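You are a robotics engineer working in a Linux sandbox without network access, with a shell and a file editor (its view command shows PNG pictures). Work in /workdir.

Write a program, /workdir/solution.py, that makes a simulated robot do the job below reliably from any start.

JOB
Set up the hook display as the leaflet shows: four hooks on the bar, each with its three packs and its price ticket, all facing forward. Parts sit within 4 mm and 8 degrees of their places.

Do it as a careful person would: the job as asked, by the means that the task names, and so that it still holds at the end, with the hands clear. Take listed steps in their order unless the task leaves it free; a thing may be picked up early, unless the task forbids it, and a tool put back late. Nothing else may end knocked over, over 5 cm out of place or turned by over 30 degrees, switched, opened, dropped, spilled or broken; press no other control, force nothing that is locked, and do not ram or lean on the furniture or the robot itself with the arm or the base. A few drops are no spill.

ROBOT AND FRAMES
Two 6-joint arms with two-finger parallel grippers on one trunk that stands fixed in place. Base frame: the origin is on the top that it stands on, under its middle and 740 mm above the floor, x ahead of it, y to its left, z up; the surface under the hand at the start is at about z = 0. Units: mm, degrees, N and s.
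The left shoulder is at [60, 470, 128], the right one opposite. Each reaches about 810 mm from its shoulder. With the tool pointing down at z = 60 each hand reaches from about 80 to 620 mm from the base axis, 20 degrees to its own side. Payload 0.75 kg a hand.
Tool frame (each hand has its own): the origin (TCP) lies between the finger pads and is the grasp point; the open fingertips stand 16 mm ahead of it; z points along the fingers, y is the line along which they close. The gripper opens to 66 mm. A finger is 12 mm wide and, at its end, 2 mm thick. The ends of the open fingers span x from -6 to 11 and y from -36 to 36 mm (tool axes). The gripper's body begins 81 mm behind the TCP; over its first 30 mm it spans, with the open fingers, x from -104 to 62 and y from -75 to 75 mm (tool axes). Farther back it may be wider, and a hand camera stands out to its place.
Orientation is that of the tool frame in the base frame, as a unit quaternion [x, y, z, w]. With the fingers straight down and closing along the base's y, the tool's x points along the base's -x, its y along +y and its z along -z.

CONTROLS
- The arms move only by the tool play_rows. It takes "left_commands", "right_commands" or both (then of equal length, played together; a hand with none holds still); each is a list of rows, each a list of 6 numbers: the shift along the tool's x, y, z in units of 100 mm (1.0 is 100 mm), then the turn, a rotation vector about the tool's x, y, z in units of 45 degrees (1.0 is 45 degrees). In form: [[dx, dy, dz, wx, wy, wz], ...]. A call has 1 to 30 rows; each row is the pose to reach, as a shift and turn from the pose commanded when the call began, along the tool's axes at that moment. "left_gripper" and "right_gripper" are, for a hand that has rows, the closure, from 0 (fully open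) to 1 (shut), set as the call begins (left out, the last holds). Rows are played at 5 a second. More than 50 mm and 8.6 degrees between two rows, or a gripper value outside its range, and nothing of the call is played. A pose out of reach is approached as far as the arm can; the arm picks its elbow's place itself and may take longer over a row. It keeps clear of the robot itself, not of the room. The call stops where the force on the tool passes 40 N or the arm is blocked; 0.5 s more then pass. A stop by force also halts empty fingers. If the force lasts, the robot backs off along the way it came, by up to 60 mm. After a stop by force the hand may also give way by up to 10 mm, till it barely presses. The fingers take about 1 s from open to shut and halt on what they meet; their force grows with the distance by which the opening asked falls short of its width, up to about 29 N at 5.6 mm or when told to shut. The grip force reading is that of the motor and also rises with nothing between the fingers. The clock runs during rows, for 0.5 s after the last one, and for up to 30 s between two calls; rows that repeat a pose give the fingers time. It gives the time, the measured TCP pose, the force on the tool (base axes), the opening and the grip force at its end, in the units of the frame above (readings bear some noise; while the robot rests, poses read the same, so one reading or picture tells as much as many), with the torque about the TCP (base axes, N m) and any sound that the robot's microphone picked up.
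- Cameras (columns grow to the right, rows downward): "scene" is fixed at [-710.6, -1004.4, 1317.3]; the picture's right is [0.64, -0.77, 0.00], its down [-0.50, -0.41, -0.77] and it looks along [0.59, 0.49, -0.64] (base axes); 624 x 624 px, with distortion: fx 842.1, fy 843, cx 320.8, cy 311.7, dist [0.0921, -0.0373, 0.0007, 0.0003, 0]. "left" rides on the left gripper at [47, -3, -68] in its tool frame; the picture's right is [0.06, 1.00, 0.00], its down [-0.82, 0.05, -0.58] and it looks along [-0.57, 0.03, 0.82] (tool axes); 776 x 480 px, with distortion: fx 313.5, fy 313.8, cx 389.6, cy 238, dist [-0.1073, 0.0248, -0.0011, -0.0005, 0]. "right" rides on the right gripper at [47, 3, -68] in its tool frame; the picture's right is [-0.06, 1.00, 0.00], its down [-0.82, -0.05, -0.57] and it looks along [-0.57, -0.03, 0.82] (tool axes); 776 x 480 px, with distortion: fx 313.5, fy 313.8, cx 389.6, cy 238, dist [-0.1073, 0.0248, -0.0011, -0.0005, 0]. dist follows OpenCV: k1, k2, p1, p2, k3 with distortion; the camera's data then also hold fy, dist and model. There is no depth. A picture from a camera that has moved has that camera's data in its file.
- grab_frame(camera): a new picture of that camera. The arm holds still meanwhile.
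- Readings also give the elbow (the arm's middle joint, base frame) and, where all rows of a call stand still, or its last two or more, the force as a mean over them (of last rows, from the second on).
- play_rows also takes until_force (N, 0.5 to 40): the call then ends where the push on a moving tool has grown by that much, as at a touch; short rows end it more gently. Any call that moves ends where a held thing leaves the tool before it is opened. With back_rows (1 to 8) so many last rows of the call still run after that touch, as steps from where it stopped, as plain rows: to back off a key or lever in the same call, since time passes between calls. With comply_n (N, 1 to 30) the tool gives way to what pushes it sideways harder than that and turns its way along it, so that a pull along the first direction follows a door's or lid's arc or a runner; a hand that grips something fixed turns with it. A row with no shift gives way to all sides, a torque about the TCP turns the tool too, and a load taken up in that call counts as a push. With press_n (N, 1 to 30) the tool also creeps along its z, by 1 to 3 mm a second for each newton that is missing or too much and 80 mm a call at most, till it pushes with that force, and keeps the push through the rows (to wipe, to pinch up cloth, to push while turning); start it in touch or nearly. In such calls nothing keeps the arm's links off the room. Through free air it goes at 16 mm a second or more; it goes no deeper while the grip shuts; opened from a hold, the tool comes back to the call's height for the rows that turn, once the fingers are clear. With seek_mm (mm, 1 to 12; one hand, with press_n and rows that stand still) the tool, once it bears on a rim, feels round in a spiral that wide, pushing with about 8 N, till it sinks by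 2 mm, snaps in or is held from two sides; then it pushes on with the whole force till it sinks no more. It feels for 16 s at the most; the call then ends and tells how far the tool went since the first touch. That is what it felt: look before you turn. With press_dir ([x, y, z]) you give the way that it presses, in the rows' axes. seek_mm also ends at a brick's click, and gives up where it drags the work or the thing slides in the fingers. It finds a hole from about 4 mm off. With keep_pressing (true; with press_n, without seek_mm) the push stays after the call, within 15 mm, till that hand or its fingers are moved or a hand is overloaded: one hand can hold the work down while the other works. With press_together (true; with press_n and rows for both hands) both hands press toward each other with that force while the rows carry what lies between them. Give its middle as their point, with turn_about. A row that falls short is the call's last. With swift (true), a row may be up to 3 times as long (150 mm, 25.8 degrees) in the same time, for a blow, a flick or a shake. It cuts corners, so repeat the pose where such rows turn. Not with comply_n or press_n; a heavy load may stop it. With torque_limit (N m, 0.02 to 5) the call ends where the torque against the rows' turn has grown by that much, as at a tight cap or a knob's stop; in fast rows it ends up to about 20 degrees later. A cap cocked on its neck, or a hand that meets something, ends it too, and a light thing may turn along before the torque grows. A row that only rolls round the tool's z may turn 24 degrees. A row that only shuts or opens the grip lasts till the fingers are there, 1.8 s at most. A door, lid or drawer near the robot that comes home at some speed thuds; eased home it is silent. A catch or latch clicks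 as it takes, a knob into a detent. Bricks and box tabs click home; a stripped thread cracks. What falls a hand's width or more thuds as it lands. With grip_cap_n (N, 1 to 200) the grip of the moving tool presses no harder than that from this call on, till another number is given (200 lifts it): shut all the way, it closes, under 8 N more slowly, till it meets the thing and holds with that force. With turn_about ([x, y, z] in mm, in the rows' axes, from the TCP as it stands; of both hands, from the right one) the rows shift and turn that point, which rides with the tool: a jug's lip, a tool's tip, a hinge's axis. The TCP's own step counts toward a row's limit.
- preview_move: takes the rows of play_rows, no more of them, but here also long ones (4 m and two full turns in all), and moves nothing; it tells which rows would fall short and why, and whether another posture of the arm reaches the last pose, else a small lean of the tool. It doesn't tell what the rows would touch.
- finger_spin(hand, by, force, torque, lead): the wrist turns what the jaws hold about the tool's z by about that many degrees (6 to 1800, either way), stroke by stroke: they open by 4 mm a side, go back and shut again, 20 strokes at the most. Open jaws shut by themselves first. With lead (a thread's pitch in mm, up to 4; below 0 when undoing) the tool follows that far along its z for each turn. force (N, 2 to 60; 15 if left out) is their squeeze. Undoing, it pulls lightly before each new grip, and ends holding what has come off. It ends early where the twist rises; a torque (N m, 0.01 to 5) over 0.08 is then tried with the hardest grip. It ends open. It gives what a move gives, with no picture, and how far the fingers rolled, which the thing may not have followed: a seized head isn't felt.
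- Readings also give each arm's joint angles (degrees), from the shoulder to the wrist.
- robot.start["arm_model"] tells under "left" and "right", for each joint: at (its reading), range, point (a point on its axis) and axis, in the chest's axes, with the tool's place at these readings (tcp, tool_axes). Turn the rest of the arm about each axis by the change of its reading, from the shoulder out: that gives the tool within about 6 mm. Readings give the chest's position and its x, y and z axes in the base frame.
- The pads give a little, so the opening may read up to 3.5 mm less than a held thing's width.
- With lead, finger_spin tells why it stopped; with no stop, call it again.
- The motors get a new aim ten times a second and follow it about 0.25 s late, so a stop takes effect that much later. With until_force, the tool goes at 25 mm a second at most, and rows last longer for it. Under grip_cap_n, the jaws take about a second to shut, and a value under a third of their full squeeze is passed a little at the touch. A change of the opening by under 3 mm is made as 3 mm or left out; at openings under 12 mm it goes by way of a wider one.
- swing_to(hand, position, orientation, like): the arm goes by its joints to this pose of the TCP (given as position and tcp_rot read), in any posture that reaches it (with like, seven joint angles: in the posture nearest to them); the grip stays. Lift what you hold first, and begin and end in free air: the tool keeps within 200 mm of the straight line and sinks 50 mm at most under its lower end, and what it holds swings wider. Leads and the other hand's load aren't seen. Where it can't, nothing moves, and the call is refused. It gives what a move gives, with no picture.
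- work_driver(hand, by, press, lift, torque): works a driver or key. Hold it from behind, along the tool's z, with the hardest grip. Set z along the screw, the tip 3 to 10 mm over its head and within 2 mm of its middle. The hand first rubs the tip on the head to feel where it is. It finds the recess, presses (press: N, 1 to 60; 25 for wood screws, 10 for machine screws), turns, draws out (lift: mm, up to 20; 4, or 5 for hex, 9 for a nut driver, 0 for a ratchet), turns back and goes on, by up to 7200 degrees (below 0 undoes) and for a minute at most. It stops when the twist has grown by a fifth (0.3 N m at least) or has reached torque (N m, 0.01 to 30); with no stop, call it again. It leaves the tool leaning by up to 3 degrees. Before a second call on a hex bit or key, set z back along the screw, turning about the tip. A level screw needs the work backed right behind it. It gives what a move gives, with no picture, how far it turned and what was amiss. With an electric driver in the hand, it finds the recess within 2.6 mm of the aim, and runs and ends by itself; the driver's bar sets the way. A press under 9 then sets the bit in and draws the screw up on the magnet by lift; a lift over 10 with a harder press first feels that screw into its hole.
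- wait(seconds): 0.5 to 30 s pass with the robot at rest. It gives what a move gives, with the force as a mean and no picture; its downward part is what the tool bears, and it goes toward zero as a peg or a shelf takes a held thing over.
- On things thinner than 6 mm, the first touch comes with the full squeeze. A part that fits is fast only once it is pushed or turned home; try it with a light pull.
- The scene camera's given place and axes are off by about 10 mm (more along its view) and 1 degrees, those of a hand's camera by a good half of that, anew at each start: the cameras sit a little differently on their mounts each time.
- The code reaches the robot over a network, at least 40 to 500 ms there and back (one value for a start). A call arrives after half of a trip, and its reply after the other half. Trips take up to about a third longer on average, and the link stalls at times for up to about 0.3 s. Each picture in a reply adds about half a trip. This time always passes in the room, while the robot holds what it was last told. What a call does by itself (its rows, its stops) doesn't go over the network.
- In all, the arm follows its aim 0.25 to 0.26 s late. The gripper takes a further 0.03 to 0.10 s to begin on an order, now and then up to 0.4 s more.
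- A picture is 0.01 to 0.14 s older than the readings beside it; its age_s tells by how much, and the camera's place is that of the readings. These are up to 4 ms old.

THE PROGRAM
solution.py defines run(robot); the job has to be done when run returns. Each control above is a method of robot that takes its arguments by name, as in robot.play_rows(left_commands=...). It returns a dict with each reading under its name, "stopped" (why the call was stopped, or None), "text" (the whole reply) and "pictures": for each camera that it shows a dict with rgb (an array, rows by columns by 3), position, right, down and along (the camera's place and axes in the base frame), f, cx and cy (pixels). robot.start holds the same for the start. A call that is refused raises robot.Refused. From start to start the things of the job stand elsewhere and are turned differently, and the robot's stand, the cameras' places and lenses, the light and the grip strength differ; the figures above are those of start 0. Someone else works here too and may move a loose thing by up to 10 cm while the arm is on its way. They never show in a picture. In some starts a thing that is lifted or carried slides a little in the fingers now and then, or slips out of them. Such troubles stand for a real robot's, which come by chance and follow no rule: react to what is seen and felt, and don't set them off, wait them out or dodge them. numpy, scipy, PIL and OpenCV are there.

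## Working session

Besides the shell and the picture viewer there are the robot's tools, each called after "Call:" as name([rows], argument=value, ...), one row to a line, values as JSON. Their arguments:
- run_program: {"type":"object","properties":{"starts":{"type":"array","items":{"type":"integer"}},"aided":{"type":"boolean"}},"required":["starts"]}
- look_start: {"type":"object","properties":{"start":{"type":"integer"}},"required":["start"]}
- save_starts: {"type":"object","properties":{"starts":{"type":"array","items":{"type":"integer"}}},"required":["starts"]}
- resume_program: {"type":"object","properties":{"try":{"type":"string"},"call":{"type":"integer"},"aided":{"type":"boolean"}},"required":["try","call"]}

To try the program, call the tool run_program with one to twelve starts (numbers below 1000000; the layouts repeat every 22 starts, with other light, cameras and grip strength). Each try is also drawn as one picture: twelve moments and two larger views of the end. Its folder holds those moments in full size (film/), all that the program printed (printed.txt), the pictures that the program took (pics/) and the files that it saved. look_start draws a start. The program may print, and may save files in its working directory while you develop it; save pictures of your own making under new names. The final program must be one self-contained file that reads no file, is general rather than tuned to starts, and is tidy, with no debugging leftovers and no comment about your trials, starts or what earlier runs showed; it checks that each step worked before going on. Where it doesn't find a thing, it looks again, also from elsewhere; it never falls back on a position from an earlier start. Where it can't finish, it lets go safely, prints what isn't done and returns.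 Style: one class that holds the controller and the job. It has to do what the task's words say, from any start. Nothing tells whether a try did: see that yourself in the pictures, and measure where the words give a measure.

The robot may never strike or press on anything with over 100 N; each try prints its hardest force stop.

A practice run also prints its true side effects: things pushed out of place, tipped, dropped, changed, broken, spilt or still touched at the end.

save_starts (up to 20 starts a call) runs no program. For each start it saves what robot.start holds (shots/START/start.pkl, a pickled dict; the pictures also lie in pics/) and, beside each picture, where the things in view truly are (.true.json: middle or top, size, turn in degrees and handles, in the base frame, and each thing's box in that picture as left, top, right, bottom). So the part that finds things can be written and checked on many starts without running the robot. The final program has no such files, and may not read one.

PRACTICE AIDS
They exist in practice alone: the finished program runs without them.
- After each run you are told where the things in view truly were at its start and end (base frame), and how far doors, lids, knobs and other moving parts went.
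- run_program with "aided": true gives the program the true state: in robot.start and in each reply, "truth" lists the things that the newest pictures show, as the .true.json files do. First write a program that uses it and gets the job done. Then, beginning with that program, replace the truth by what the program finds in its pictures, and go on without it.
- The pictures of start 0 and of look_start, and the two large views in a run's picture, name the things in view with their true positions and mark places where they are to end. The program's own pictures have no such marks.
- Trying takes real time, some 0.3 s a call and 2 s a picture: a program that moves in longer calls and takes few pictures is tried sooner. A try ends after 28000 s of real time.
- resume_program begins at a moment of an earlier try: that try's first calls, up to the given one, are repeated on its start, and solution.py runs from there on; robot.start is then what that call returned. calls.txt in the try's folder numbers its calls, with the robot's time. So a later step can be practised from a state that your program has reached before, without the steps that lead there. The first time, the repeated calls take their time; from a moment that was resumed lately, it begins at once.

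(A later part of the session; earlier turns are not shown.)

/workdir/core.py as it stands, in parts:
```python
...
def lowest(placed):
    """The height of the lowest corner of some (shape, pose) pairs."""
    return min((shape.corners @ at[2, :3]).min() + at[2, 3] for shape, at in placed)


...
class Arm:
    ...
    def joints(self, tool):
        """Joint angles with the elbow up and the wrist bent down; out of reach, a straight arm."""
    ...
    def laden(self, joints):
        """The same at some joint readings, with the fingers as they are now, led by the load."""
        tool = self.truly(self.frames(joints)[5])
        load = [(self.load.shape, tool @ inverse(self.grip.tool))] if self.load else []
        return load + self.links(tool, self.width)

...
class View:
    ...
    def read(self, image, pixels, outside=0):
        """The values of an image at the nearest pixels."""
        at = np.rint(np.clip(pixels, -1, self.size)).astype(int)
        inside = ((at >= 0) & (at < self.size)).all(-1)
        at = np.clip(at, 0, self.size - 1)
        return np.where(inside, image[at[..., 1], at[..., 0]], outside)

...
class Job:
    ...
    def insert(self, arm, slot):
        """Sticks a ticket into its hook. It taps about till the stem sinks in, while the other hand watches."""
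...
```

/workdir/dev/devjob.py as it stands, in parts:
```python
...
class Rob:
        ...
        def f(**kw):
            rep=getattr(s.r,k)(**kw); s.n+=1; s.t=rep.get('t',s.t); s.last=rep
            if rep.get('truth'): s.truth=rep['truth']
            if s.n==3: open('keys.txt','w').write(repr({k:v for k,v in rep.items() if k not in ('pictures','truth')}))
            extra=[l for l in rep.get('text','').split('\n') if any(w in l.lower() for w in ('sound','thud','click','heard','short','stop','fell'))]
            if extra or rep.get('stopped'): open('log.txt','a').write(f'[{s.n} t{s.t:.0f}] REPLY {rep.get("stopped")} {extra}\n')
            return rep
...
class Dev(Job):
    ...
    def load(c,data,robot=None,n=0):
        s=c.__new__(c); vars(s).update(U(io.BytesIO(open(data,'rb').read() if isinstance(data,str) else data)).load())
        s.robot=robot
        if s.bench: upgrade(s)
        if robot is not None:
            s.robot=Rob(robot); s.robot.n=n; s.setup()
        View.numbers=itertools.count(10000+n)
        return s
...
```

Call:
run_program(starts=[3,7,10,11], aided=true)

```text
start 3: the program ran to its end; ended at 14953 s after 5157 calls; force stops 62, the hardest at 114 N; side effects: tee pile was pushed out of place; tee sizer was pushed out of place; tag tub was pushed out of place; picture: runs/024_start3/film.png
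truly, at the start (base frame, mm): display hook middle [379.0, 354.0, 23.0], turned -91.0 degrees; green price ticket middle [412.0, -428.0, 27.0], turned -90.0 degrees; scourer pack middle [306.0, -495.0, 52.0], turned 29.0 degrees; scourer pack middle [190.0, 389.0, 52.0], turned -71.0 degrees; scourer pack middle [253.0, -213.0, 52.0], turned -99.0 degrees; display hook middle [627.0, 407.0, 23.0], turned 156.0 degrees; blue price ticket middle [412.0, -332.0, 27.0], turned -90.0 degrees; rim block pack middle [639.0, 96.0, 62.0], turned -24.0 degrees; rim block pack middle [298.0, -110.0, 62.0], turned 27.0 degrees; rim block pack middle [574.0, 294.0, 62.0], turned -131.0 degrees; display hook middle [423.0, 166.0, 23.0], turned -116.0 degrees; red price ticket middle [468.0, -428.0, 27.0], turned -90.0 degrees; lint sheet pack middle [357.0, -91.0, 67.0], turned -80.0 degrees; lint sheet pack middle [196.0, 528.0, 67.0], turned -141.0 degrees; lint sheet pack middle [254.0, 453.0, 67.0], turned -10.0 degrees; display hook middle [291.0, 68.0, 23.0], turned 176.0 degrees
truly, at the end (base frame, mm): display hook middle [384.0, 121.0, 196.0], turned -90.0 degrees; green price ticket middle [412.0, -428.0, 27.0], turned -90.0 degrees; scourer pack middle [423.0, 80.0, 53.0], turned -94.0 degrees; scourer pack middle [187.0, 389.0, 52.0], turned -89.0 degrees; scourer pack middle [416.0, 121.0, 147.0], turned -90.0 degrees; display hook middle [569.0, 297.0, 59.0], turned 88.0 degrees; blue price ticket middle [412.0, -332.0, 27.0], turned -90.0 degrees; rim block pack middle [78.0, 164.0, 13.0], turned -96.0 degrees; rim block pack middle [129.0, -71.0, 62.0], turned -96.0 degrees; rim block pack middle [514.0, 318.0, 23.0], turned -74.0 degrees; display hook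 middle [423.0, 166.0, 23.0], turned -116.0 degrees; red price ticket middle [468.0, -428.0, 27.0], turned -90.0 degrees; lint sheet pack middle [207.0, -96.0, 67.0], turned -90.0 degrees; lint sheet pack middle [135.0, 597.0, 13.0], turned -140.0 degrees; lint sheet pack middle [206.0, 483.0, 13.0], turned 5.0 degrees; display hook middle [384.0, -150.0, 196.0], turned -90.0 degrees
back: the left arm stopped: stopped in row 5 (left hand): the force on the tool passed its limit at 40 N (the readings are from after the stop); the commanded pose is now the measured one.
Setback: the left arm stopped: stopped in row 5 (left hand): the force on the tool passed its limit at 40 N (the readings are from after the stop); the commanded pose is now the measured one.
Setback: the left arm stopped: stopped in row 4 (left hand): the force on the tool passed its limit at 59 N (the readings are from after the stop); the commanded pose is now the measured one.
Setback: the left arm stopped: stopped in row 2 (left hand): the force on the tool passed its limit at 40 N (the readings are from after the stop); the commanded pose is now the measured one.
Setback: the left arm stopped: stopped in row 10 (left hand): the force on the tool passed its limit at 49 N (the readings are from after the stop); the commanded pose is now the measured one.
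Setback: the left arm stopped: stopped in row 5 (left hand): the force on the tool passed its limit at 47 N (the readings are from after the stop); the commanded pose is now the measured one.
Setback: the left arm stopped: stopped in row 5 (left hand): the force on the tool passed its limit at 48 N (the readings are from after the stop); the commanded pose is now the measured one.
Setback: the left arm stopped: stopped in row 5 (left hand): the force on the tool passed its limit at 114 N (the readings are from after the stop); the commanded pose is now the measured one.
Setback: the left arm stopped: stopped in row 7 (left hand): the force on the tool passed its limit at 52 N (the readings are from after the stop); the commanded pose is now the measured one.
Setback: the left arm stopped: stopped in row 6 (left hand): the force on the tool passed its limit at 40 N (the readings are from after the stop); the commanded pose is now the measured one.
Setback: the left arm stopped: stopped in row 6 (left hand): the force on the tool passed its limit at 40 N (the readings are from after the stop); the commanded pose is now the measured one.
Setback: the left arm stopped: stopped in row 4 (left hand): the force on the tool passed its limit at 46 N (the readings are from after the stop); the commanded pose is now the measured one.
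Not done: hook 2, hook 3, green pack 1, blue pack 1, red pack 1, green pack 2, blue pack 2, red pack 2, green pack 3, blue pack 3, red pack 3, green ticket, blue ticket, red ticket, yellow ticket.

start 7: the program ran to its end; ended at 6359 s after 4279 calls; force stops 75, the hardest at 121 N; side effects: hd scourer broken; hd lint broken; hd lint broken; hd drain broken; tee sizer was pushed out of place; tee tag was pushed out of place; picture: runs/024_start7/film.png
truly, at the start (base frame, mm): display hook middle [43.0, 175.0, 23.0], turned -90.0 degrees; green price ticket middle [412.0, -528.0, 27.0], turned -90.0 degrees; scourer pack middle [504.0, -515.0, 52.0], turned -90.0 degrees; scourer pack middle [120.0, 344.0, 52.0], turned -28.0 degrees; scourer pack middle [514.0, -280.0, 52.0], turned -178.0 degrees; display hook middle [324.0, -41.0, 23.0], turned -11.0 degrees; blue price ticket middle [412.0, -432.0, 27.0], turned -90.0 degrees; rim block pack middle [619.0, 62.0, 62.0], turned 175.0 degrees; rim block pack middle [573.0, -163.0, 62.0], turned -63.0 degrees; rim block pack middle [342.0, 347.0, 62.0], turned 31.0 degrees; display hook middle [528.0, 58.0, 23.0], turned -155.0 degrees; red price ticket middle [468.0, -528.0, 27.0], turned -90.0 degrees; lint sheet pack middle [226.0, -411.0, 67.0], turned 74.0 degrees; lint sheet pack middle [225.0, 100.0, 67.0], turned 93.0 degrees; lint sheet pack middle [357.0, 413.0, 67.0], turned -55.0 degrees; display hook middle [302.0, 183.0, 23.0], turned -30.0 degrees
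truly, at the end (base frame, mm): display hook middle [384.0, -70.0, 196.0], turned -90.0 degrees; green price ticket middle [412.0, -528.0, 27.0], turned -90.0 degrees; scourer pack middle [89.0, 47.0, 13.0], turned -147.0 degrees; scourer pack middle [122.0, 337.0, 52.0], turned -34.0 degrees; scourer pack middle [409.0, 30.0, 150.0], turned -90.0 degrees; display hook middle [384.0, -160.0, 196.0], turned -90.0 degrees; blue price ticket middle [412.0, -432.0, 27.0], turned -90.0 degrees; rim block pack middle [409.0, -70.0, 137.0], turned -90.0 degrees; rim block pack middle [573.0, -163.0, 62.0], turned -63.0 degrees; rim block pack middle [373.0, 313.0, 12.0], turned 5.0 degrees; display hook middle [384.0, 28.0, 199.0], turned -90.0 degrees; red price ticket middle [468.0, -528.0, 27.0], turned -90.0 degrees; lint sheet pack middle [408.0, -160.0, 132.0], turned -90.0 degrees; lint sheet pack middle [378.0, -160.0, 132.0], turned -90.0 degrees; lint sheet pack middle [432.0, 428.0, 11.0], turned -87.0 degrees; display hook middle [384.0, -249.0, 196.0], turned -90.0 degrees
readings are from after the stop); the commanded pose is now the measured one.
Setback: the left arm stopped: stopped in row 11 (left hand): the arm was blocked (hand on something outside); the commanded pose is now the measured one.
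Setback: the left arm stopped: stopped in row 5 (left hand): the force on the tool passed its limit at 56 N (the readings are from after the stop); the commanded pose is now the measured one.
Setback: the left arm stopped: stopped in row 3 (left hand): the force on the tool passed its limit at 60 N (the readings are from after the stop); the commanded pose is now the measured one.
Setback: the left arm stopped: stopped in row 3 (left hand): the force on the tool passed its limit at 48 N (the readings are from after the stop); the commanded pose is now the measured one.
Setback: the left arm stopped: stopped in row 3 (left hand): the force on the tool passed its limit at 41 N (the readings are from after the stop); the commanded pose is now the measured one.
Setback: the left arm stopped: stopped in row 2 (left hand): the force on the tool passed its limit at 48 N (the readings are from after the stop); the commanded pose is now the measured one.
Setback: the left arm stopped: stopped in row 2 (left hand): the force on the tool passed its limit at 50 N (the readings are from after the stop); the commanded pose is now the measured one.
Setback: the left arm stopped: stopped in row 3 (left hand): the force on the tool passed its limit at 43 N (the readings are from after the stop); the commanded pose is now the measured one.
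Setback: the left arm stopped: stopped in row 2 (left hand): the force on the tool passed its limit at 46 N (the readings are from after the stop); the commanded pose is now the measured one.
Setback: the left arm stopped: stopped in row 2 (left hand): the force on the tool passed its limit at 64 N (the readings are from after the stop); the commanded pose is now the measured one.
Setback: the left arm stopped: stopped in row 2 (left hand): the force on the tool passed its limit at 40 N (the readings are from after the stop); the commanded pose is now the measured one.
Setback: the left arm stopped: stopped in row 2 (left hand): the force on the tool passed its limit at 55 N (the readings are from after the stop); the commanded pose is now the measured one.
Not done: hook 1, green pack 1, green pack 2, green pack 3, blue pack 3, red pack 3, yellow pack 3, green ticket, blue ticket, red ticket, yellow ticket.

start 10: the program ran to its end; ended at 1426 s after 750 calls; force stops 0; side effects: none; picture: runs/024_start10/film.png
truly, at the start (base frame, mm): display hook middle [191.0, 504.0, 23.0], turned -144.0 degrees; green price ticket middle [412.0, -328.0, 27.0], turned -90.0 degrees; scourer pack middle [89.0, -218.0, 52.0], turned -26.0 degrees; scourer pack middle [374.0, 515.0, 52.0], turned 35.0 degrees; scourer pack middle [314.0, -39.0, 52.0], turned -16.0 degrees; display hook middle [516.0, 467.0, 23.0], turned -22.0 degrees; blue price ticket middle [412.0, -232.0, 27.0], turned -90.0 degrees; rim block pack middle [331.0, 417.0, 62.0], turned 172.0 degrees; rim block pack middle [389.0, 59.0, 62.0], turned -70.0 degrees; rim block pack middle [522.0, 663.0, 62.0], turned 149.0 degrees; display hook middle [345.0, 637.0, 23.0],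 turned -115.0 degrees; red price ticket middle [468.0, -328.0, 27.0], turned -90.0 degrees; lint sheet pack middle [149.0, 12.0, 67.0], turned 101.0 degrees; lint sheet pack middle [243.0, 132.0, 67.0], turned -160.0 degrees; lint sheet pack middle [551.0, 294.0, 67.0], turned 52.0 degrees; display hook middle [562.0, 182.0, 23.0], turned -49.0 degrees
truly, at the end (base frame, mm): display hook middle [384.0, 219.0, 196.0], turned -90.0 degrees; green price ticket middle [432.0, 219.0, 232.0], turned -90.0 degrees; display hook middle [384.0, -50.0, 196.0], turned -90.0 degrees; blue price ticket middle [433.0, 130.0, 232.0], turned -90.0 degrees; rim block pack middle [382.0, 130.0, 137.0], turned -90.0 degrees; rim block pack middle [409.0, 130.0, 137.0], turned -90.0 degrees; rim block pack middle [354.0, 130.0, 137.0], turned -90.0 degrees; display hook middle [384.0, 130.0, 196.0], turned -90.0 degrees; red price ticket middle [432.0, 41.0, 232.0], turned -90.0 degrees; lint sheet pack middle [410.0, 41.0, 132.0], turned -90.0 degrees; lint sheet pack middle [381.0, 41.0, 132.0], turned -90.0 degrees; lint sheet pack middle [355.0, 41.0, 132.0], turned -90.0 degrees; display hook middle [384.0, 41.0, 196.0], turned -90.0 degrees; yellow price ticket middle [433.0, -50.0, 232.0], turned -90.0 degrees; drain stick pack middle [382.0, -50.0, 142.0], turned -90.0 degrees; drain stick pack middle [353.0, -50.0, 142.0], turned -90.0 degrees
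Not done: green pack 1.

start 11: the program ran to its end; ended at 4176 s after 1522 calls; force stops 2, the hardest at 43 N; side effects: none; picture: runs/024_start11/film.png
truly, at the start (base frame, mm): display hook middle [311.0, 441.0, 23.0], turned -171.0 degrees; green price ticket middle [412.0, -428.0, 27.0], turned -90.0 degrees; scourer pack middle [178.0, -397.0, 52.0], turned -92.0 degrees; scourer pack middle [169.0, 214.0, 52.0], turned -12.0 degrees; scourer pack middle [214.0, -57.0, 52.0], turned -155.0 degrees; display hook middle [477.0, 571.0, 23.0], turned 121.0 degrees; blue price ticket middle [412.0, -332.0, 27.0], turned -90.0 degrees; rim block pack middle [321.0, -6.0, 62.0], turned -123.0 degrees; rim block pack middle [308.0, -361.0, 62.0], turned -28.0 degrees; rim block pack middle [278.0, 334.0, 62.0], turned -48.0 degrees; display hook middle [578.0, 144.0, 23.0], turned -50.0 degrees; red price ticket middle [468.0, -428.0, 27.0], turned -90.0 degrees; lint sheet pack middle [331.0, -515.0, 67.0], turned -173.0 degrees; lint sheet pack middle [206.0, 153.0, 67.0], turned -173.0 degrees; lint sheet pack middle [631.0, 467.0, 67.0], turned 170.0 degrees; display hook middle [544.0, -10.0, 23.0], turned -57.0 degrees
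truly, at the end (base frame, mm): display hook middle [384.0, 30.0, 196.0], turned -90.0 degrees; green price ticket middle [434.0, 120.0, 232.0], turned -90.0 degrees; scourer pack middle [353.0, 120.0, 147.0], turned -90.0 degrees; scourer pack middle [391.0, 120.0, 147.0], turned -100.0 degrees; scourer pack middle [418.0, 120.0, 147.0], turned -99.0 degrees; display hook middle [384.0, 120.0, 196.0], turned -90.0 degrees; blue price ticket middle [433.0, 29.0, 232.0], turned -89.0 degrees; rim block pack middle [382.0, 30.0, 137.0], turned -90.0 degrees; rim block pack middle [410.0, 30.0, 137.0], turned -90.0 degrees; rim block pack middle [353.0, 30.0, 137.0], turned -90.0 degrees; display hook middle [384.0, -150.0, 196.0], turned -90.0 degrees; red price ticket middle [468.0, -428.0, 27.0], turned -90.0 degrees; lint sheet pack middle [331.0, -515.0, 67.0], turned -173.0 degrees; lint sheet pack middle [205.0, 153.0, 67.0], turned -174.0 degrees; lint sheet pack middle [631.0, 467.0, 67.0], turned 170.0 degrees; display hook middle [156.0, 26.0, 59.0], turned 90.0 degrees
Setback: the fingers missed a hook.
Setback: the left arm stopped: stopped in row 5 (left hand): the force on the tool passed its limit at 40 N (the readings are from after the stop); the commanded pose is now the measured one.
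Setback: the left arm stopped: stopped in row 5 (left hand): the force on the tool passed its limit at 43 N (the readings are from after the stop); the commanded pose is now the measured one.
Setback: a hook slipped out of the right hand.
Setback: a hook slipped out of the right hand.
Setback: a hook slipped out of the left hand.
Setback: the fingers missed a hook.
Setback: the fingers missed a hook.
Setback: the fingers missed a hook.
Setback: the fingers missed a hook.
Setback: a hook does not show clearly.
Setback: a blue pack slipped out of the left hand.
Setback: the left arm stopped: stopped in row 13 (left hand): the held thing left the tool; the commanded pose is now the measured one.
Not done: hook 3, red pack 1, green pack 2, red pack 2, red pack 3, red ticket.
```

```bash
cd /workdir && cat > dev/ev.sh <<'E'
#!/bin/bash
# ev.sh run [from] [to] : events
grep -E "MOVE|SETBACK|REPLY|CORRECT|Error|ready" /workdir/runs/$1/log.txt | awk -v a=${2:-0} -v b=${3:-99999} '{n=substr($1,2)+0} n>=a&&n<=b' | sed -E 's/ r[0-9]+ c[0-9]+//; s/ +/ /g; s/\[ /[/g; s/\(the readings.*//; s/; the commanded.*//; s/approach/a/; s/closing/c/; s/([0-9]{2})\.[0-9]?/\1/g' | cut -c1-${W:-150}
E
chmod +x dev/ev.sh; dev/ev.sh 024_start7 | head -40
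```

```text
[10 t18] ready True [439 -112 -0. ] [array([6.9, -0.4, -8. , 0.2, 0.4, -0.1]), array([-4.7, 3.6, 10 , 0.3, -0.1, 0.4])]
[37 t96] MOVE left blue pack [623 66 61] -> [209 -67 91] cost 4.2 a [0.1 0.7 -0.7] c [-1. 0.1 -0. ] plan 30s
[56 t156] MOVE right green pack [518 -273 52 ] -> [109 -142 71] cost 4.3 a [0. -0.1 -1. ] c [-1. -0.1 -0. ] plan 1.9s
[76 t192] MOVE left hook [529 62 23] -> [248 434 31] cost 9.6 a [0.5 -0.4 -0.7] c [0.3 0.9 -0.3] plan 1.4s
[97 t231] MOVE right hook [327 -39 22] -> hook 3 cost 2.6 a [0.1 0. -1. ] c [0. 1. 0.] plan 0.3s
[121 t272] MOVE left hook [260 482 20] -> hook 1 cost 3.4 a [0.6 0. -0.8] c [0. 1. 0.] plan 0.2s
[132 t287] SETBACK a hook does not show clearly
[136 t296] MOVE left hook [259 486 16] -> hook 1 cost 2.8 a [0.6 0. -0.8] c [0. 1. 0.] plan 0.2s
[160 t334] MOVE left hook [306 185 22] -> [306 -5.2 31] cost 5.1 a [0.2 0. -1. ] c [0. 1. 0.] plan 0.7s
[178 t362] MOVE right hook [258 7.7 15] -> hook 4 cost 3.7 a [0.1 0. -1. ] c [0. 1. 0.] plan 0.3s
[204 t405] MOVE left hook [46 178 22] -> [181 21 31] cost 4.6 a [0.2 0. -1. ] c [0. 1. 0.] plan 0.5s
[222 t433] MOVE right hook [133 12 14] -> hook 2 cost 3.1 a [0.3 0. -0.9] c [0. 1. 0.] plan 0.3s
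[245 t476] CORRECT hook 2 [-0.1 1.2 -1.8 -0. -1.8 -0.8]
[248 t481] CORRECTED hook 2 [0. 0.3 -1.7 -0. -1.9 -0. ] | true display hook [384, -70, 196] yaw -90 tilt 2
[248 t481] CORRECT hook 3 [-0.3 1.1 -1.7 0.1 -2. -0.7]
[251 t484] CORRECTED hook 3 [-0.3 0. -1.8 -0.1 -1.6 -0.1] | true display hook [384, -160, 196] yaw -90 tilt 2
[251 t484] CORRECT hook 4 [-0.1 1.8 -1.7 0. -2.4 -0.4]
[254 t489] CORRECTED hook 4 [-0.3 0.4 -1.8 -0. -1.8 -0. ] | true display hook [384, -249, 196] yaw -90 tilt 2
[254 t489] MOVE right blue pack [209 -66 63] -> blue pack 1 cost 0.3 a [0.3 0. -1. ] c [-0. -1. -0.] plan 0.4s
[276 t522] MOVE right red pack [229 -409 67 ] -> red pack 1 cost 0.3 a [0.3 0. -1. ] c [-0. -1. -0.] plan 0.4s
[295 t559] MOVE right yellow pack [274 -556 56] -> yellow pack 1 cost 0.5 a [0.3 0. -1. ] c [-0. -1. -0.] plan 0.4s
[315 t598] MOVE left green pack [123 345 51] -> green pack 1 cost 1.1 a [0.3 0. -1. ] c [-0. -1. -0.] plan 0.5s
[323 t616] REPLY None ["left hand out of reach, aed as far as the arm can: row 4 (row 4: the arm would meet the robot's body; short by 4.0 mm and 0.0 
[329 t621] SETBACK the fingers missed a green pack
[329 t621] MOVE left green pack [124 346 52 ] -> green pack 1 cost 1.0 a [0.5 0. -0.9] c [-0. -1. -0.] plan 0.5s
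[340 t635] SETBACK the fingers missed a green pack
[340 t635] MOVE left green pack [109 -144 51 ] -> green pack 1 cost 1.5 a [0.3 0. -0.9] c [0. 1. 0.] plan 0.6s
[343 t641] REPLY None ['left hand out of reach, aed as far as the arm can: row 1 (row 1: the arm is stretched; short by 5.0 mm and 0.0 degrees)']
[345 t642] REPLY None ['left hand out of reach, aed as far as the arm can: row 1 (row 1: the arm is stretched; short by 23 mm and 8.0 degrees)']
[351 t650] REPLY None ['left hand out of reach, aed as far as the arm can: row 3 (row 3: the arm is stretched; short by 4.0 mm and 1.0 degrees)']
[353 t651] SETBACK the fingers missed a green pack
[353 t651] MOVE left green pack [124 347 51] -> green pack 1 cost 2.1 a [0.6 0. -0.8] c [-0. -1. -0.] plan 0.5s
[354 t653] REPLY None ['left hand out of reach, aed as far as the arm can: row 1 (row 1: the arm is stretched; short by 5.0 mm and 2.0 degrees)']
[356 t654] REPLY None ['left hand out of reach, aed as far as the arm can: row 1 (row 1: the arm is stretched; short by 40 mm and 7.0 degrees)']
[357 t655] REPLY None ['left hand out of reach, aed as far as the arm can: row 1 (row 1: the arm is stretched; short by 9.0 mm and 0.0 degrees)']
[359 t656] REPLY None ['left hand out of reach, aed as far as the arm can: row 1 (row 1: the arm is stretched; short by 39 mm and 6.0 degrees)']
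[360 t658] REPLY None ['left hand out of reach, aed as far as the arm can: row 3 (row 3: the arm is stretched; short by 32 mm and 0.0 degrees)']
[362 t659] REPLY None ['left hand out of reach, aed as far as the arm can: row 1 (row 1: the arm is stretched; short by 44 mm and 7.0 degrees)']
[363 t661] REPLY None ['left hand out of reach, aed as far as the arm can: row 3 (row 3: the arm is stretched; short by 30 mm and 1.0 degrees)']
[364 t661] SETBACK a green pack does not show clearly
```

```bash
cd /workdir && dev/ev.sh 024_start3 | head -36
```

```text
[10 t19] ready True [438 -18 0. ] [array([7.3, 2.1, -2.8, 0.1, -0.4, -0.5]), array([-4.5, -0.3, -0.1, -0.1, -0.2, 0.4])]
[84 t277] MOVE right red pack [360 -95 66] -> [208 -98 101] cost 1.4 a [0.3 0. -1. ] c [-0. -1. -0.] plan 37s
[111 t359] MOVE right blue pack [301 -114 61] -> [133 -73 91] cost 0.6 a [0.3 0. -1. ] c [0. 1. 0.] plan 1.5s
[131 t399] MOVE left blue pack [644 90 61] -> [158 151 91] cost 4.1 a [-0. -0.7 -0.7] c [1. -0. -0.] plan 1.2s
[150 t436] MOVE right hook [425 162 22] -> [141 -235 15 ] cost 10 a [-0. 0.6 -0.8] c [0. -0.8 -0.6] plan 4.0s
[161 t465] SETBACK a hook does not show clearly
[203 t600] MOVE right hook [294 63 23 ] -> hook 4 cost 2.2 a [0.1 0. -1. ] c [-0. -1. -0.] plan 0.3s
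[234 t677] MOVE left hook [426 162 22] -> [78 276 15 ] cost 6.2 a [-0. 0.6 -0.8] c [0. -0.8 -0.6] plan 30s
[245 t726] SETBACK a hook does not show clearly
[274 t817] MOVE left hook [426 164 22] -> [374 581 15 ] cost 6.7 a [-0. 0.6 -0.8] c [0. -0.8 -0.6] plan 30s
[284 t865] SETBACK a hook does not show clearly
[321 t992] MOVE left hook [383 350 22] -> hook 1 cost 2.7 a [0.2 0. -1. ] c [0. 1. 0.] plan 0.2s
[344 t1048] MOVE left hook [631 402 23 ] -> [406 566 31] cost 3.4 a [0.1 0. -1. ] c [0. 1. 0.] plan 0.7s
[359 t1082] REPLY stopped in row 1 (left hand): the held thing left the tool
[359 t1082] SETBACK a hook slipped out of the left hand
[371 t1115] NO MOVE for ['hook 2', 'hook 3'] missing ['hook']
[469 t1454] MOVE left hook [426 162 22] -> [405 596 15 ] cost 7.3 a [0.3 0.6 -0.7] c [-0. 0.8 0.7] plan 38s
[481 t1522] SETBACK a hook does not show clearly
[541 t1725] MOVE right hook [426 162 23 ] -> [334 -396 15 ] cost 9.4 a [0. 0.7 -0.7] c [-0. -0.7 -0.7] plan 33s
[555 t1798] SETBACK a hook does not show clearly
[584 t1902] MOVE left hook [426 161 22] -> [378 327 15 ] cost 9.4 a [-0.1 0.7 -0.7] c [0. -0.7 -0.7] plan 35s
[598 t1979] SETBACK a hook does not show clearly
[621 t2060] MOVE left hook [426 162 22] -> [349 351 15 ] cost 8.7 a [0.2 0.6 -0.7] c [-0. -0.7 -0.7] plan 33s
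[636 t2147] SETBACK a hook does not show clearly
[655 t2212] NO MOVE for ['hook 2', 'hook 3'] missing ['hook']
[744 t2516] MOVE left hook [426 162 23] -> [383 541 15 ] cost 8.2 a [0. 0.7 -0.7] c [-0. -0.7 -0.7] plan 32s
[757 t2589] SETBACK a hook does not show clearly
[814 t2785] NO MOVE for ['hook 2', 'hook 3'] missing ['hook']
[915 t3130] MOVE left hook [426 162 23] -> [317 530 15 ] cost 7.6 a [0.2 0.6 -0.7] c [-0. -0.8 -0.7] plan 32s
[930 t3213] SETBACK a hook does not show clearly
[998 t3473] MOVE right hook [425 161 22] -> [134 -219 15 ] cost 8.4 a [-0. 0.7 -0.7] c [-0. -0.7 -0.7] plan 42s
[1012 t3552] SETBACK a hook does not show clearly
[1038 t3655] MOVE left hook [426 162 22] -> [382 589 15 ] cost 7.2 a [0.2 0.6 -0.7] c [0. -0.7 -0.7] plan 41s
[1050 t3729] SETBACK a hook does not show clearly
[1069 t3795] MOVE left hook [426 161 22] -> [403 575 15 ] cost 7.9 a [-0. 0.7 -0.7] c [-0. -0.7 -0.7] plan 43s
[1081 t3868] SETBACK a hook does not show clearly
```

```bash
cd /workdir && cat > dev/lg.sh <<'E'
#!/bin/bash
# lg.sh run from to : full log
awk -v a=$2 -v b=$3 '/^\[/{n=substr($1,2)+0} n>=a&&n<=b' /workdir/runs/$1/log.txt | sed -E 's/ t[0-9]+ r[0-9]+ c[0-9]+//; s/ +/ /g; s/\[ /[/g; s/ \]/]/g; s/ unseen=0//' | cut -c1-${W:-170}
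E
chmod +x dev/lg.sh; W=420 dev/lg.sh 024_start7 315 353
```

```text
[315] look right 0.3s loc=1 [0.5 0.6 -0.3 -0. -0. -0.1] unseen=28
[315] PUT yellow pack [414.7 -246.7 141.3] err [0.9 0.7 -1.1 -0.1 -0.2 -0.] seen True | true display hook [384.0, -249.0, 196.0] yaw -90.0 tilt 2
[315] MOVE left green pack [123.2 345.1 51.1] -> green pack 1 cost 1.1 approach [0.3 0. -1.] closing [-0. -1. -0.] plan 0.5s
[320] look left 0.2s loc=1 [0.4 0.6 0.4 0. 0.3 -0.] unseen=28
[322] look left 0.1s loc=0 unseen=28
[323 t616] REPLY None ["left hand out of reach, approached as far as the arm can: row 4 (row 4: the arm would meet the robot's body; short by 4.0 mm and 0.0 degrees)"]
[326] settle(1.6) [1.5 1.3 -8.5 0.2 -0.2 -0.1] -> [0.8 0.3 -7.8 -0.4 -0.2 -0.] in 3
[329] look left 0.1s loc=0 unseen=28
[329] SETBACK the fingers missed a green pack
[329] MOVE left green pack [124.1 346.9 52.] -> green pack 1 cost 1.0 approach [0.5 0. -0.9] closing [-0. -1. -0.] plan 0.5s
[331] look left 0.1s loc=0 unseen=28
[333] look left 0.1s loc=0 unseen=28
[337] settle(1.6) [0.7 1. -7.6 -0.1 0.2 0.] -> [0.6 0.2 -7.1 -0.2 0.2 0.] in 3
[340] look left 0.1s loc=0 unseen=28
[340] SETBACK the fingers missed a green pack
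[340] MOVE left green pack [109.1 -144.3 51.] -> green pack 1 cost 1.5 approach [0.3 0. -0.9] closing [0. 1. 0.] plan 0.6s
[342] look left 0.2s loc=1 [-0.9 0.8 1. -0.1 0.2 -0.] unseen=28
[343 t641] REPLY None ['left hand out of reach, approached as far as the arm can: row 1 (row 1: the arm is stretched; short by 5.0 mm and 0.0 degrees)']
[344] look left 0.2s loc=1 [-0.2 -0. -0. 0. -0. -0.] unseen=28
[345 t642] REPLY None ['left hand out of reach, approached as far as the arm can: row 1 (row 1: the arm is stretched; short by 23.0 mm and 8.0 degrees)']
[349] settle(1.6) [-53.6 -37.4 -108.5 0. 1. 44.9] -> [-37.3 -63.5 -110.9 11.4 -9.9 60.4] in 3
[351 t650] REPLY None ['left hand out of reach, approached as far as the arm can: row 3 (row 3: the arm is stretched; short by 4.0 mm and 1.0 degrees)']
[353] look left 0.2s loc=1 [-0.9 0.6 -0.6 -0.2 -0.1 0.] unseen=28
[353] SETBACK the fingers missed a green pack
[353] MOVE left green pack [124.3 347.3 51.7] -> green pack 1 cost 2.1 approach [0.6 0. -0.8] closing [-0. -1. -0.] plan 0.5s
```

```bash
cd /workdir && dev/ev.sh 024_start11 | grep -v "pack [123] cost" | head -52 | cut -c1-135
```

```text
[10 t19] ready True [437 -18 -0. ] [array([-0.7, 4.9, 2.1, -0.5, 0. , -0.6]), array([-2.4, -0.2, -4.7, 0.5, -0. , 0.2])]
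[39 t122] MOVE right blue pack [323 -8.5 61] -> [207 51 91] cost 0.6 a [0.3 0. -1. ] c [0. 1. 0.] plan 15s
[54 t165] MOVE right yellow pack [292 92 57] -> [107 101 81] cost 0.9 a [0.3 0. -1. ] c [0. 1. 0.] plan 1.5s
[78 t201] MOVE right yellow pack [392 -24 56] -> [232 -148 81] cost 2.3 a [0. 0.5 -0.9] c [1. 0. 0.] plan 1.6s
[95 t230] MOVE right hook [546 -12 21] -> [124 -148 15 ] cost 9.8 a [0.1 0.8 -0.6] c [-0.1 0.7 0.7] plan 1.7s
[109 t259] SETBACK the fingers missed a hook
[109 t259] MOVE left hook [547 -12 21] -> [375 600 31] cost 8.8 a [-0.4 -0.7 -0.6] c [-0.9 0.1 0.4] plan 12s
[129 t312] REPLY stopped in row 5 (left hand): the force on the tool passed its limit at 40 N 
[129 t312] SETBACK the left arm stopped: stopped in row 5 (left hand): the force on the tool passed its limit at 40 N 
[129 t312] MOVE left hook [339 581 42] -> [356 554 31] cost 2.2 a [0. -0.8 -0.5] c [-1. 0. -0.] plan 0.7s
[130 t314] REPLY None ['stops so far: 1, the hardest at 40 N']
[132 t317] REPLY stopped in row 5 (left hand): the force on the tool passed its limit at 43 N 
[132 t317] SETBACK the left arm stopped: stopped in row 5 (left hand): the force on the tool passed its limit at 43 N 
[132 t317] MOVE left hook [316 557 46] -> [306 563 15 ] cost 2.1 a [0. -0.9 -0.5] c [-1. 0. -0.] plan 0.7s
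[133 t322] REPLY None ['stops so far: 2, the hardest at 43 N']
[134 t324] REPLY None ['stops so far: 2, the hardest at 43 N']
[136 t326] REPLY None ['stops so far: 2, the hardest at 43 N']
[137 t328] REPLY None ['stops so far: 2, the hardest at 43 N']
[138 t329] REPLY None ['stops so far: 2, the hardest at 43 N']
[139 t331] REPLY None ['stops so far: 2, the hardest at 43 N']
[140 t331] MOVE left hook [480 568 22] -> hook 1 cost 2.3 a [0.2 0. -1. ] c [-0. -1. -0.] plan 0.2s
[141 t333] REPLY None ['stops so far: 2, the hardest at 43 N']
[142 t337] REPLY None ['stops so far: 2, the hardest at 43 N']
[144 t338] REPLY None ['stops so far: 2, the hardest at 43 N']
[145 t340] REPLY None ['stops so far: 2, the hardest at 43 N']
[147 t342] REPLY None ['stops so far: 2, the hardest at 43 N']
[148 t344] REPLY None ['stops so far: 2, the hardest at 43 N']
[149 t345] REPLY None ['stops so far: 2, the hardest at 43 N']
[151 t351] REPLY None ['stops so far: 2, the hardest at 43 N']
[152 t356] REPLY None ['stops so far: 2, the hardest at 43 N']
[154 t358] REPLY None ['stops so far: 2, the hardest at 43 N']
[155 t359] REPLY None ['stops so far: 2, the hardest at 43 N']
[157 t362] REPLY None ['stops so far: 2, the hardest at 43 N']
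[158 t363] REPLY None ['stops so far: 2, the hardest at 43 N']
[159 t364] REPLY None ['stops so far: 2, the hardest at 43 N']
[160 t365] REPLY None ['stops so far: 2, the hardest at 43 N']
[162 t372] REPLY None ['stops so far: 2, the hardest at 43 N']
[163 t374] REPLY None ['stops so far: 2, the hardest at 43 N']
[164 t374] MOVE left hook [314 437 23 ] -> hook 2 cost 2.8 a [0.6 0. -0.8] c [0. 1. 0.] plan 0.2s
[165 t376] REPLY None ['stops so far: 2, the hardest at 43 N']
[166 t379] REPLY None ['stops so far: 2, the hardest at 43 N']
[168 t381] REPLY None ['stops so far: 2, the hardest at 43 N']
[169 t385] REPLY None ['stops so far: 2, the hardest at 43 N']
[171 t387] REPLY None ['stops so far: 2, the hardest at 43 N']
[173 t390] REPLY None ['stops so far: 2, the hardest at 43 N']
[174 t390] REPLY None ['stops so far: 2, the hardest at 43 N']
[175 t392] REPLY None ['stops so far: 2, the hardest at 43 N']
[176 t393] REPLY None ['stops so far: 2, the hardest at 43 N']
[178 t399] REPLY None ['stops so far: 2, the hardest at 43 N']
[179 t401] REPLY None ['stops so far: 2, the hardest at 43 N']
[181 t404] REPLY None ['stops so far: 2, the hardest at 43 N']
[182 t404] REPLY None ['stops so far: 2, the hardest at 43 N']
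```

```bash
cd /workdir && sed -i 's#log.txt | awk#log.txt | grep -v "None ..stops so far[^]]*N.]" | awk#' dev/ev.sh && sed -i 's#log.txt | sed#log.txt | grep -v "None ..stops so far[^]]*N.]" | sed#' dev/lg.sh && dev/lg.sh 024_start11 95 140 | cut -c1-150; ls runs/024_start11/ov | sed -n 30,60p | tr '\n' ' '; cat dev/mont.py
```

```text
[95] look right 0.2s loc=1 [-0.7 0.1 1.2 0. -0. 0.1] unseen=28
[95] PUT yellow pack [231.2 -149.6 57.5] err [-1.5 -1.1 0.5 0.1 0.3 0.4] seen True | true scourer pack [214.0, -57.0, 52.0] yaw -155.0 tilt 0
[95] MOVE right hook [546.9 -12.2 21.8] -> [124.8 -148.1 15.] cost 9.8 approach [0.1 0.8 -0.6] closing [-0.1 0.7 0.7] plan 1.7s
[99] look right 0.3s loc=1 [-1.5 0.7 -0. -0. 0. 0.] unseen=28
[102] look right 0.2s loc=1 [0.3 -0.4 -0.7 0.1 -0.1 0.1] unseen=28
[106] settle(1.6) [-4.8 4.9 -1.1 0.2 0.1 0.7] -> [-4.6 4.6 0.5 0. 0.2 0.7] in 3
[109] look right 0.2s loc=1 [-0. 0.2 0. -0. 0. 0.] unseen=28
[109] SETBACK the fingers missed a hook
[109] MOVE left hook [547.9 -12.3 21.8] -> [375. 600.9 31.2] cost 8.8 approach [-0.4 -0.7 -0.6] closing [-0.9 0.1 0.4] plan 12.9s
[114] look left 0.3s loc=1 [1.2 0.6 0.2 -0.1 0.2 0.2] unseen=28
[117] look left 0.2s loc=1 [2.3 0.2 -1.5 -0.5 -0.2 -0.2] unseen=28
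[122] settle(1.6) [-1.7 -1.1 -0.1 0. 0. -0.2] -> [-0.2 0.3 -1.3 0.6 0. 0.3] in 4
[125] look left 0.5s loc=1 [1.2 -1.1 -0.7 -0.1 0.2 -0.2] unseen=28 inhand=[1.1 -0. 3.4 -1. -9.3 -1.8] w=16.0
[125] took hook w 16.0
[128] look left 0.5s loc=1 [-0.2 -0.7 1.2 0.1 0.1 -0.1] unseen=28 inhand=[-0.5 -0.3 0.5 -0.5 0.1 -0.5] w=16.0
[129 t312] REPLY stopped in row 5 (left hand): the force on the tool passed its limit at 40 N (the readings are from after the stop); the commanded po
[129] SETBACK the left arm stopped: stopped in row 5 (left hand): the force on the tool passed its limit at 40 N (the readings are from after the stop
[129] MOVE left hook [339.9 581.4 42.2] -> [356.5 554.3 31.2] cost 2.2 approach [0. -0.8 -0.5] closing [-1. 0. -0.] plan 0.7s
[131] look left 0.5s loc=1 [1.3 -0.3 -0.3 -0. 0.1 -0.1] unseen=28 inhand=[0. 0.1 0.8 0.6 -4. 1.2] w=16.0
[132 t317] REPLY stopped in row 5 (left hand): the force on the tool passed its limit at 43 N (the readings are from after the stop); the commanded po
[132] SETBACK the left arm stopped: stopped in row 5 (left hand): the force on the tool passed its limit at 43 N (the readings are from after the stop
[132] MOVE left hook [316. 557.4 46.5] -> [306.9 563.1 15.] cost 2.1 approach [0. -0.9 -0.5] closing [-1. 0. -0.] plan 0.7s
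[135] look left 0.4s loc=0 unseen=28 inhand=[-0. 0.3 -1.1 0. 1.4 0.3] w=16.0
[136] settle(2.5) [-0.7 -0.4 -0. 0. -0.2 0.1] -> [-0.7 -0.4 -0. 0. -0.2 0.1] in 0
[136] carry to [306.9 563.1 21.] miss [-0.7 -0.4 -0.] F=[1.2 0.7 1.7]
[137] lower to [306.9 563.1 13.5] +0 miss [-0.1 0. -1.8] F=[-0.6 -0.7 8.3]
[140] look left 0.1s loc=0 unseen=28
[140] PUT hook [257.9 576.8 14.2] err [0.2 0.3 -0.8 0.1 -0. -0.3] seen True | true display hook [255.0, 580.0, 15.0] yaw -10.0 tilt 90
[140] MOVE left hook [480.4 568. 22.9] -> hook 1 cost 2.3 approach [0.2 0. -1.] closing [-0. -1. -0.] plan 0.2s
0109.jpg 0114.jpg 0117.jpg 0125.jpg 0128.jpg 0131.jpg 0135.jpg 0140.jpg 0143.jpg 0146.jpg 0150.jpg 0153.jpg 0156.jpg 0161.jpg 0164.jpg 0167.jpg 0170.jpg 0172.jpg 0177.jpg 0180.jpg 0183.jpg 0189.jpg 0192.jpg 0195.jpg 0198.jpg 0201.jpg 0205.jpg 0208.jpg 0210.jpg 0215.jpg 0220.jpg import sys,cv2,numpy as np
out,cols=sys.argv[1],int(sys.argv[2])
ims=[]
for p in sys.argv[3:]:
    im=cv2.imread(p).copy(); cv2.putText(im,p.split('/')[-1][:-4],(5,20),0,.6,(0,255,255),2); ims.append(im)
h=max(i.shape[0] for i in ims); w=max(i.shape[1] for i in ims)
ims=[cv2.copyMakeBorder(i,0,h-i.shape[0],0,w-i.shape[1],cv2.BORDER_CONSTANT) for i in ims]
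while len(ims)%cols: ims.append(ims[0]*0)
cv2.imwrite(out,np.vstack([np.hstack(ims[i:i+cols]) for i in range(0,len(ims),cols)]))
```

```bash
cd /workdir && cat > dev/m.py <<'E'
# m.py run scale cols n n n : montage of overlays
import sys,cv2,numpy as np,glob
run,sc,cols=sys.argv[1],float(sys.argv[2]),int(sys.argv[3]); fs=sorted(glob.glob(f'/workdir/runs/{run}/ov/*.jpg'))
ims=[cv2.resize(cv2.imread(min(fs,key=lambda f:abs(int(f[-8:-4])-int(n)))),None,fx=sc,fy=sc,interpolation=cv2.INTER_AREA) for n in sys.argv[4:]]
while len(ims)%cols: ims.append(ims[0]*0)
cv2.imwrite('/workdir/tmp/m.png',np.vstack([np.hstack(ims[i:i+cols]) for i in range(0,len(ims),cols)]))
E
python dev/m.py 024_start11 .8 2 102 109 128 131; python - <<'E'
import sys; sys.path.insert(0,'dev')
from devjob import *
for n in (128,131):
    name,pic,st,T=pickle.load(open(f'runs/024_start11/st/look{n:04d}.pkl','rb')); j=Dev.load(st); a=j.arms[0]
    print(a.angles,a.read[:3,3],a.read[:3,2]*10,a.read[:3,0]*10,a.joints(a.aim))
    print([round(lowest([l])) for l in a.laden(a.angles)])
j=Dev.load('runs/024_start11/st/0129.pkl'); a=j.arms[0]; print(a.angles,a.read[:3,3],[round(lowest([l])) for l in a.laden(a.angles)])
E
```

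```text
[ 54.   24.4 109.7 -53.5  79.2 -31.1] [356.5 609.7  87.9] [ 4.8 -6.9 -5.5] [ 1.3 -5.6  8.2] [ 54.3  24.1 109.9 -54.   79.1 -30.9]
[40, 81, 84, 49, 122, 157, 262, 238]
[ 45.6  28.6 103.2 -42.3  90.7 -24. ] [344.3 568.7  87.9] [ 1.3 -8.3 -5.4] [-1.3 -5.6  8.2] [ 45.4  28.3 102.6 -42.4  90.9 -23.7]
[40, 82, 85, 49, 121, 157, 258, 231]
[ 54.   25.9 110.4 -55.5  76.  -26.6] [362.2 614.6  75.3] [24, 69, 73, 39, 111, 148, 255, 236]
```

View /workdir/tmp/m.png

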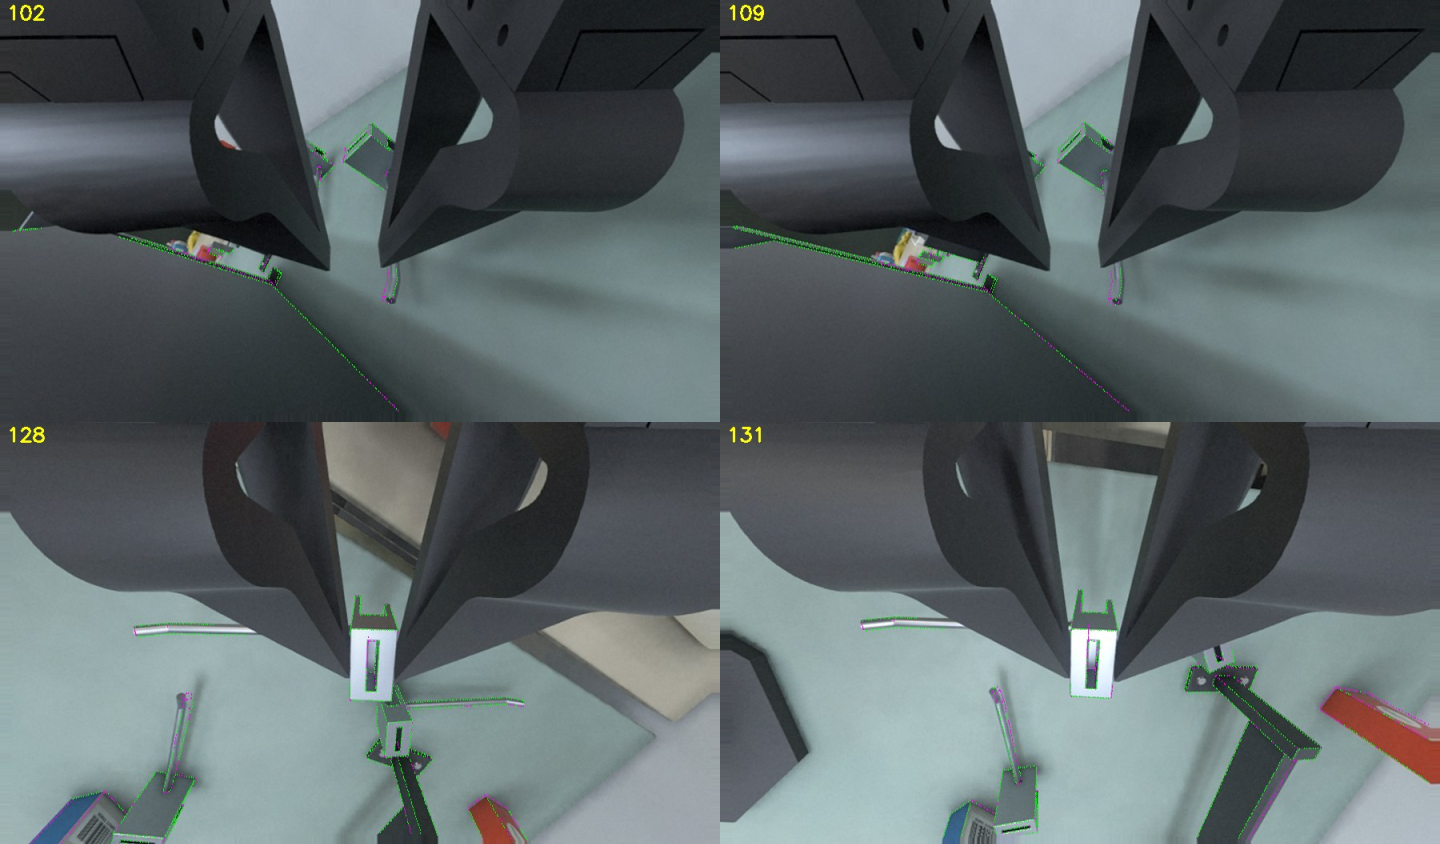

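```bash
cd /workdir && ls runs/024_start11/film shots | head -50 | tr '\n' ' '; python - <<'E'
import cv2,numpy as np,glob
fs=sorted(glob.glob('runs/024_start11/film/*'))
for f in fs[-3:]: print(f,cv2.imread(f).shape)
E
```

```text
runs/024_start11/film: 00_0s.png 01_97s.png 02_193s.png 03_407s.png 04_626s.png 05_1077s.png 06_1334s.png 07_1844s.png 08_2283s.png 09_3118s.png 10_3645s.png 11_4176s.png  shots: 0 1 10 11 12 13 14 15 16 17 18 19 2 20 21 22 23 3 4 5 6 7 8 9 runs/024_start11/film/09_3118s.png (400, 640, 3)
runs/024_start11/film/10_3645s.png (400, 640, 3)
runs/024_start11/film/11_4176s.png (400, 640, 3)
```

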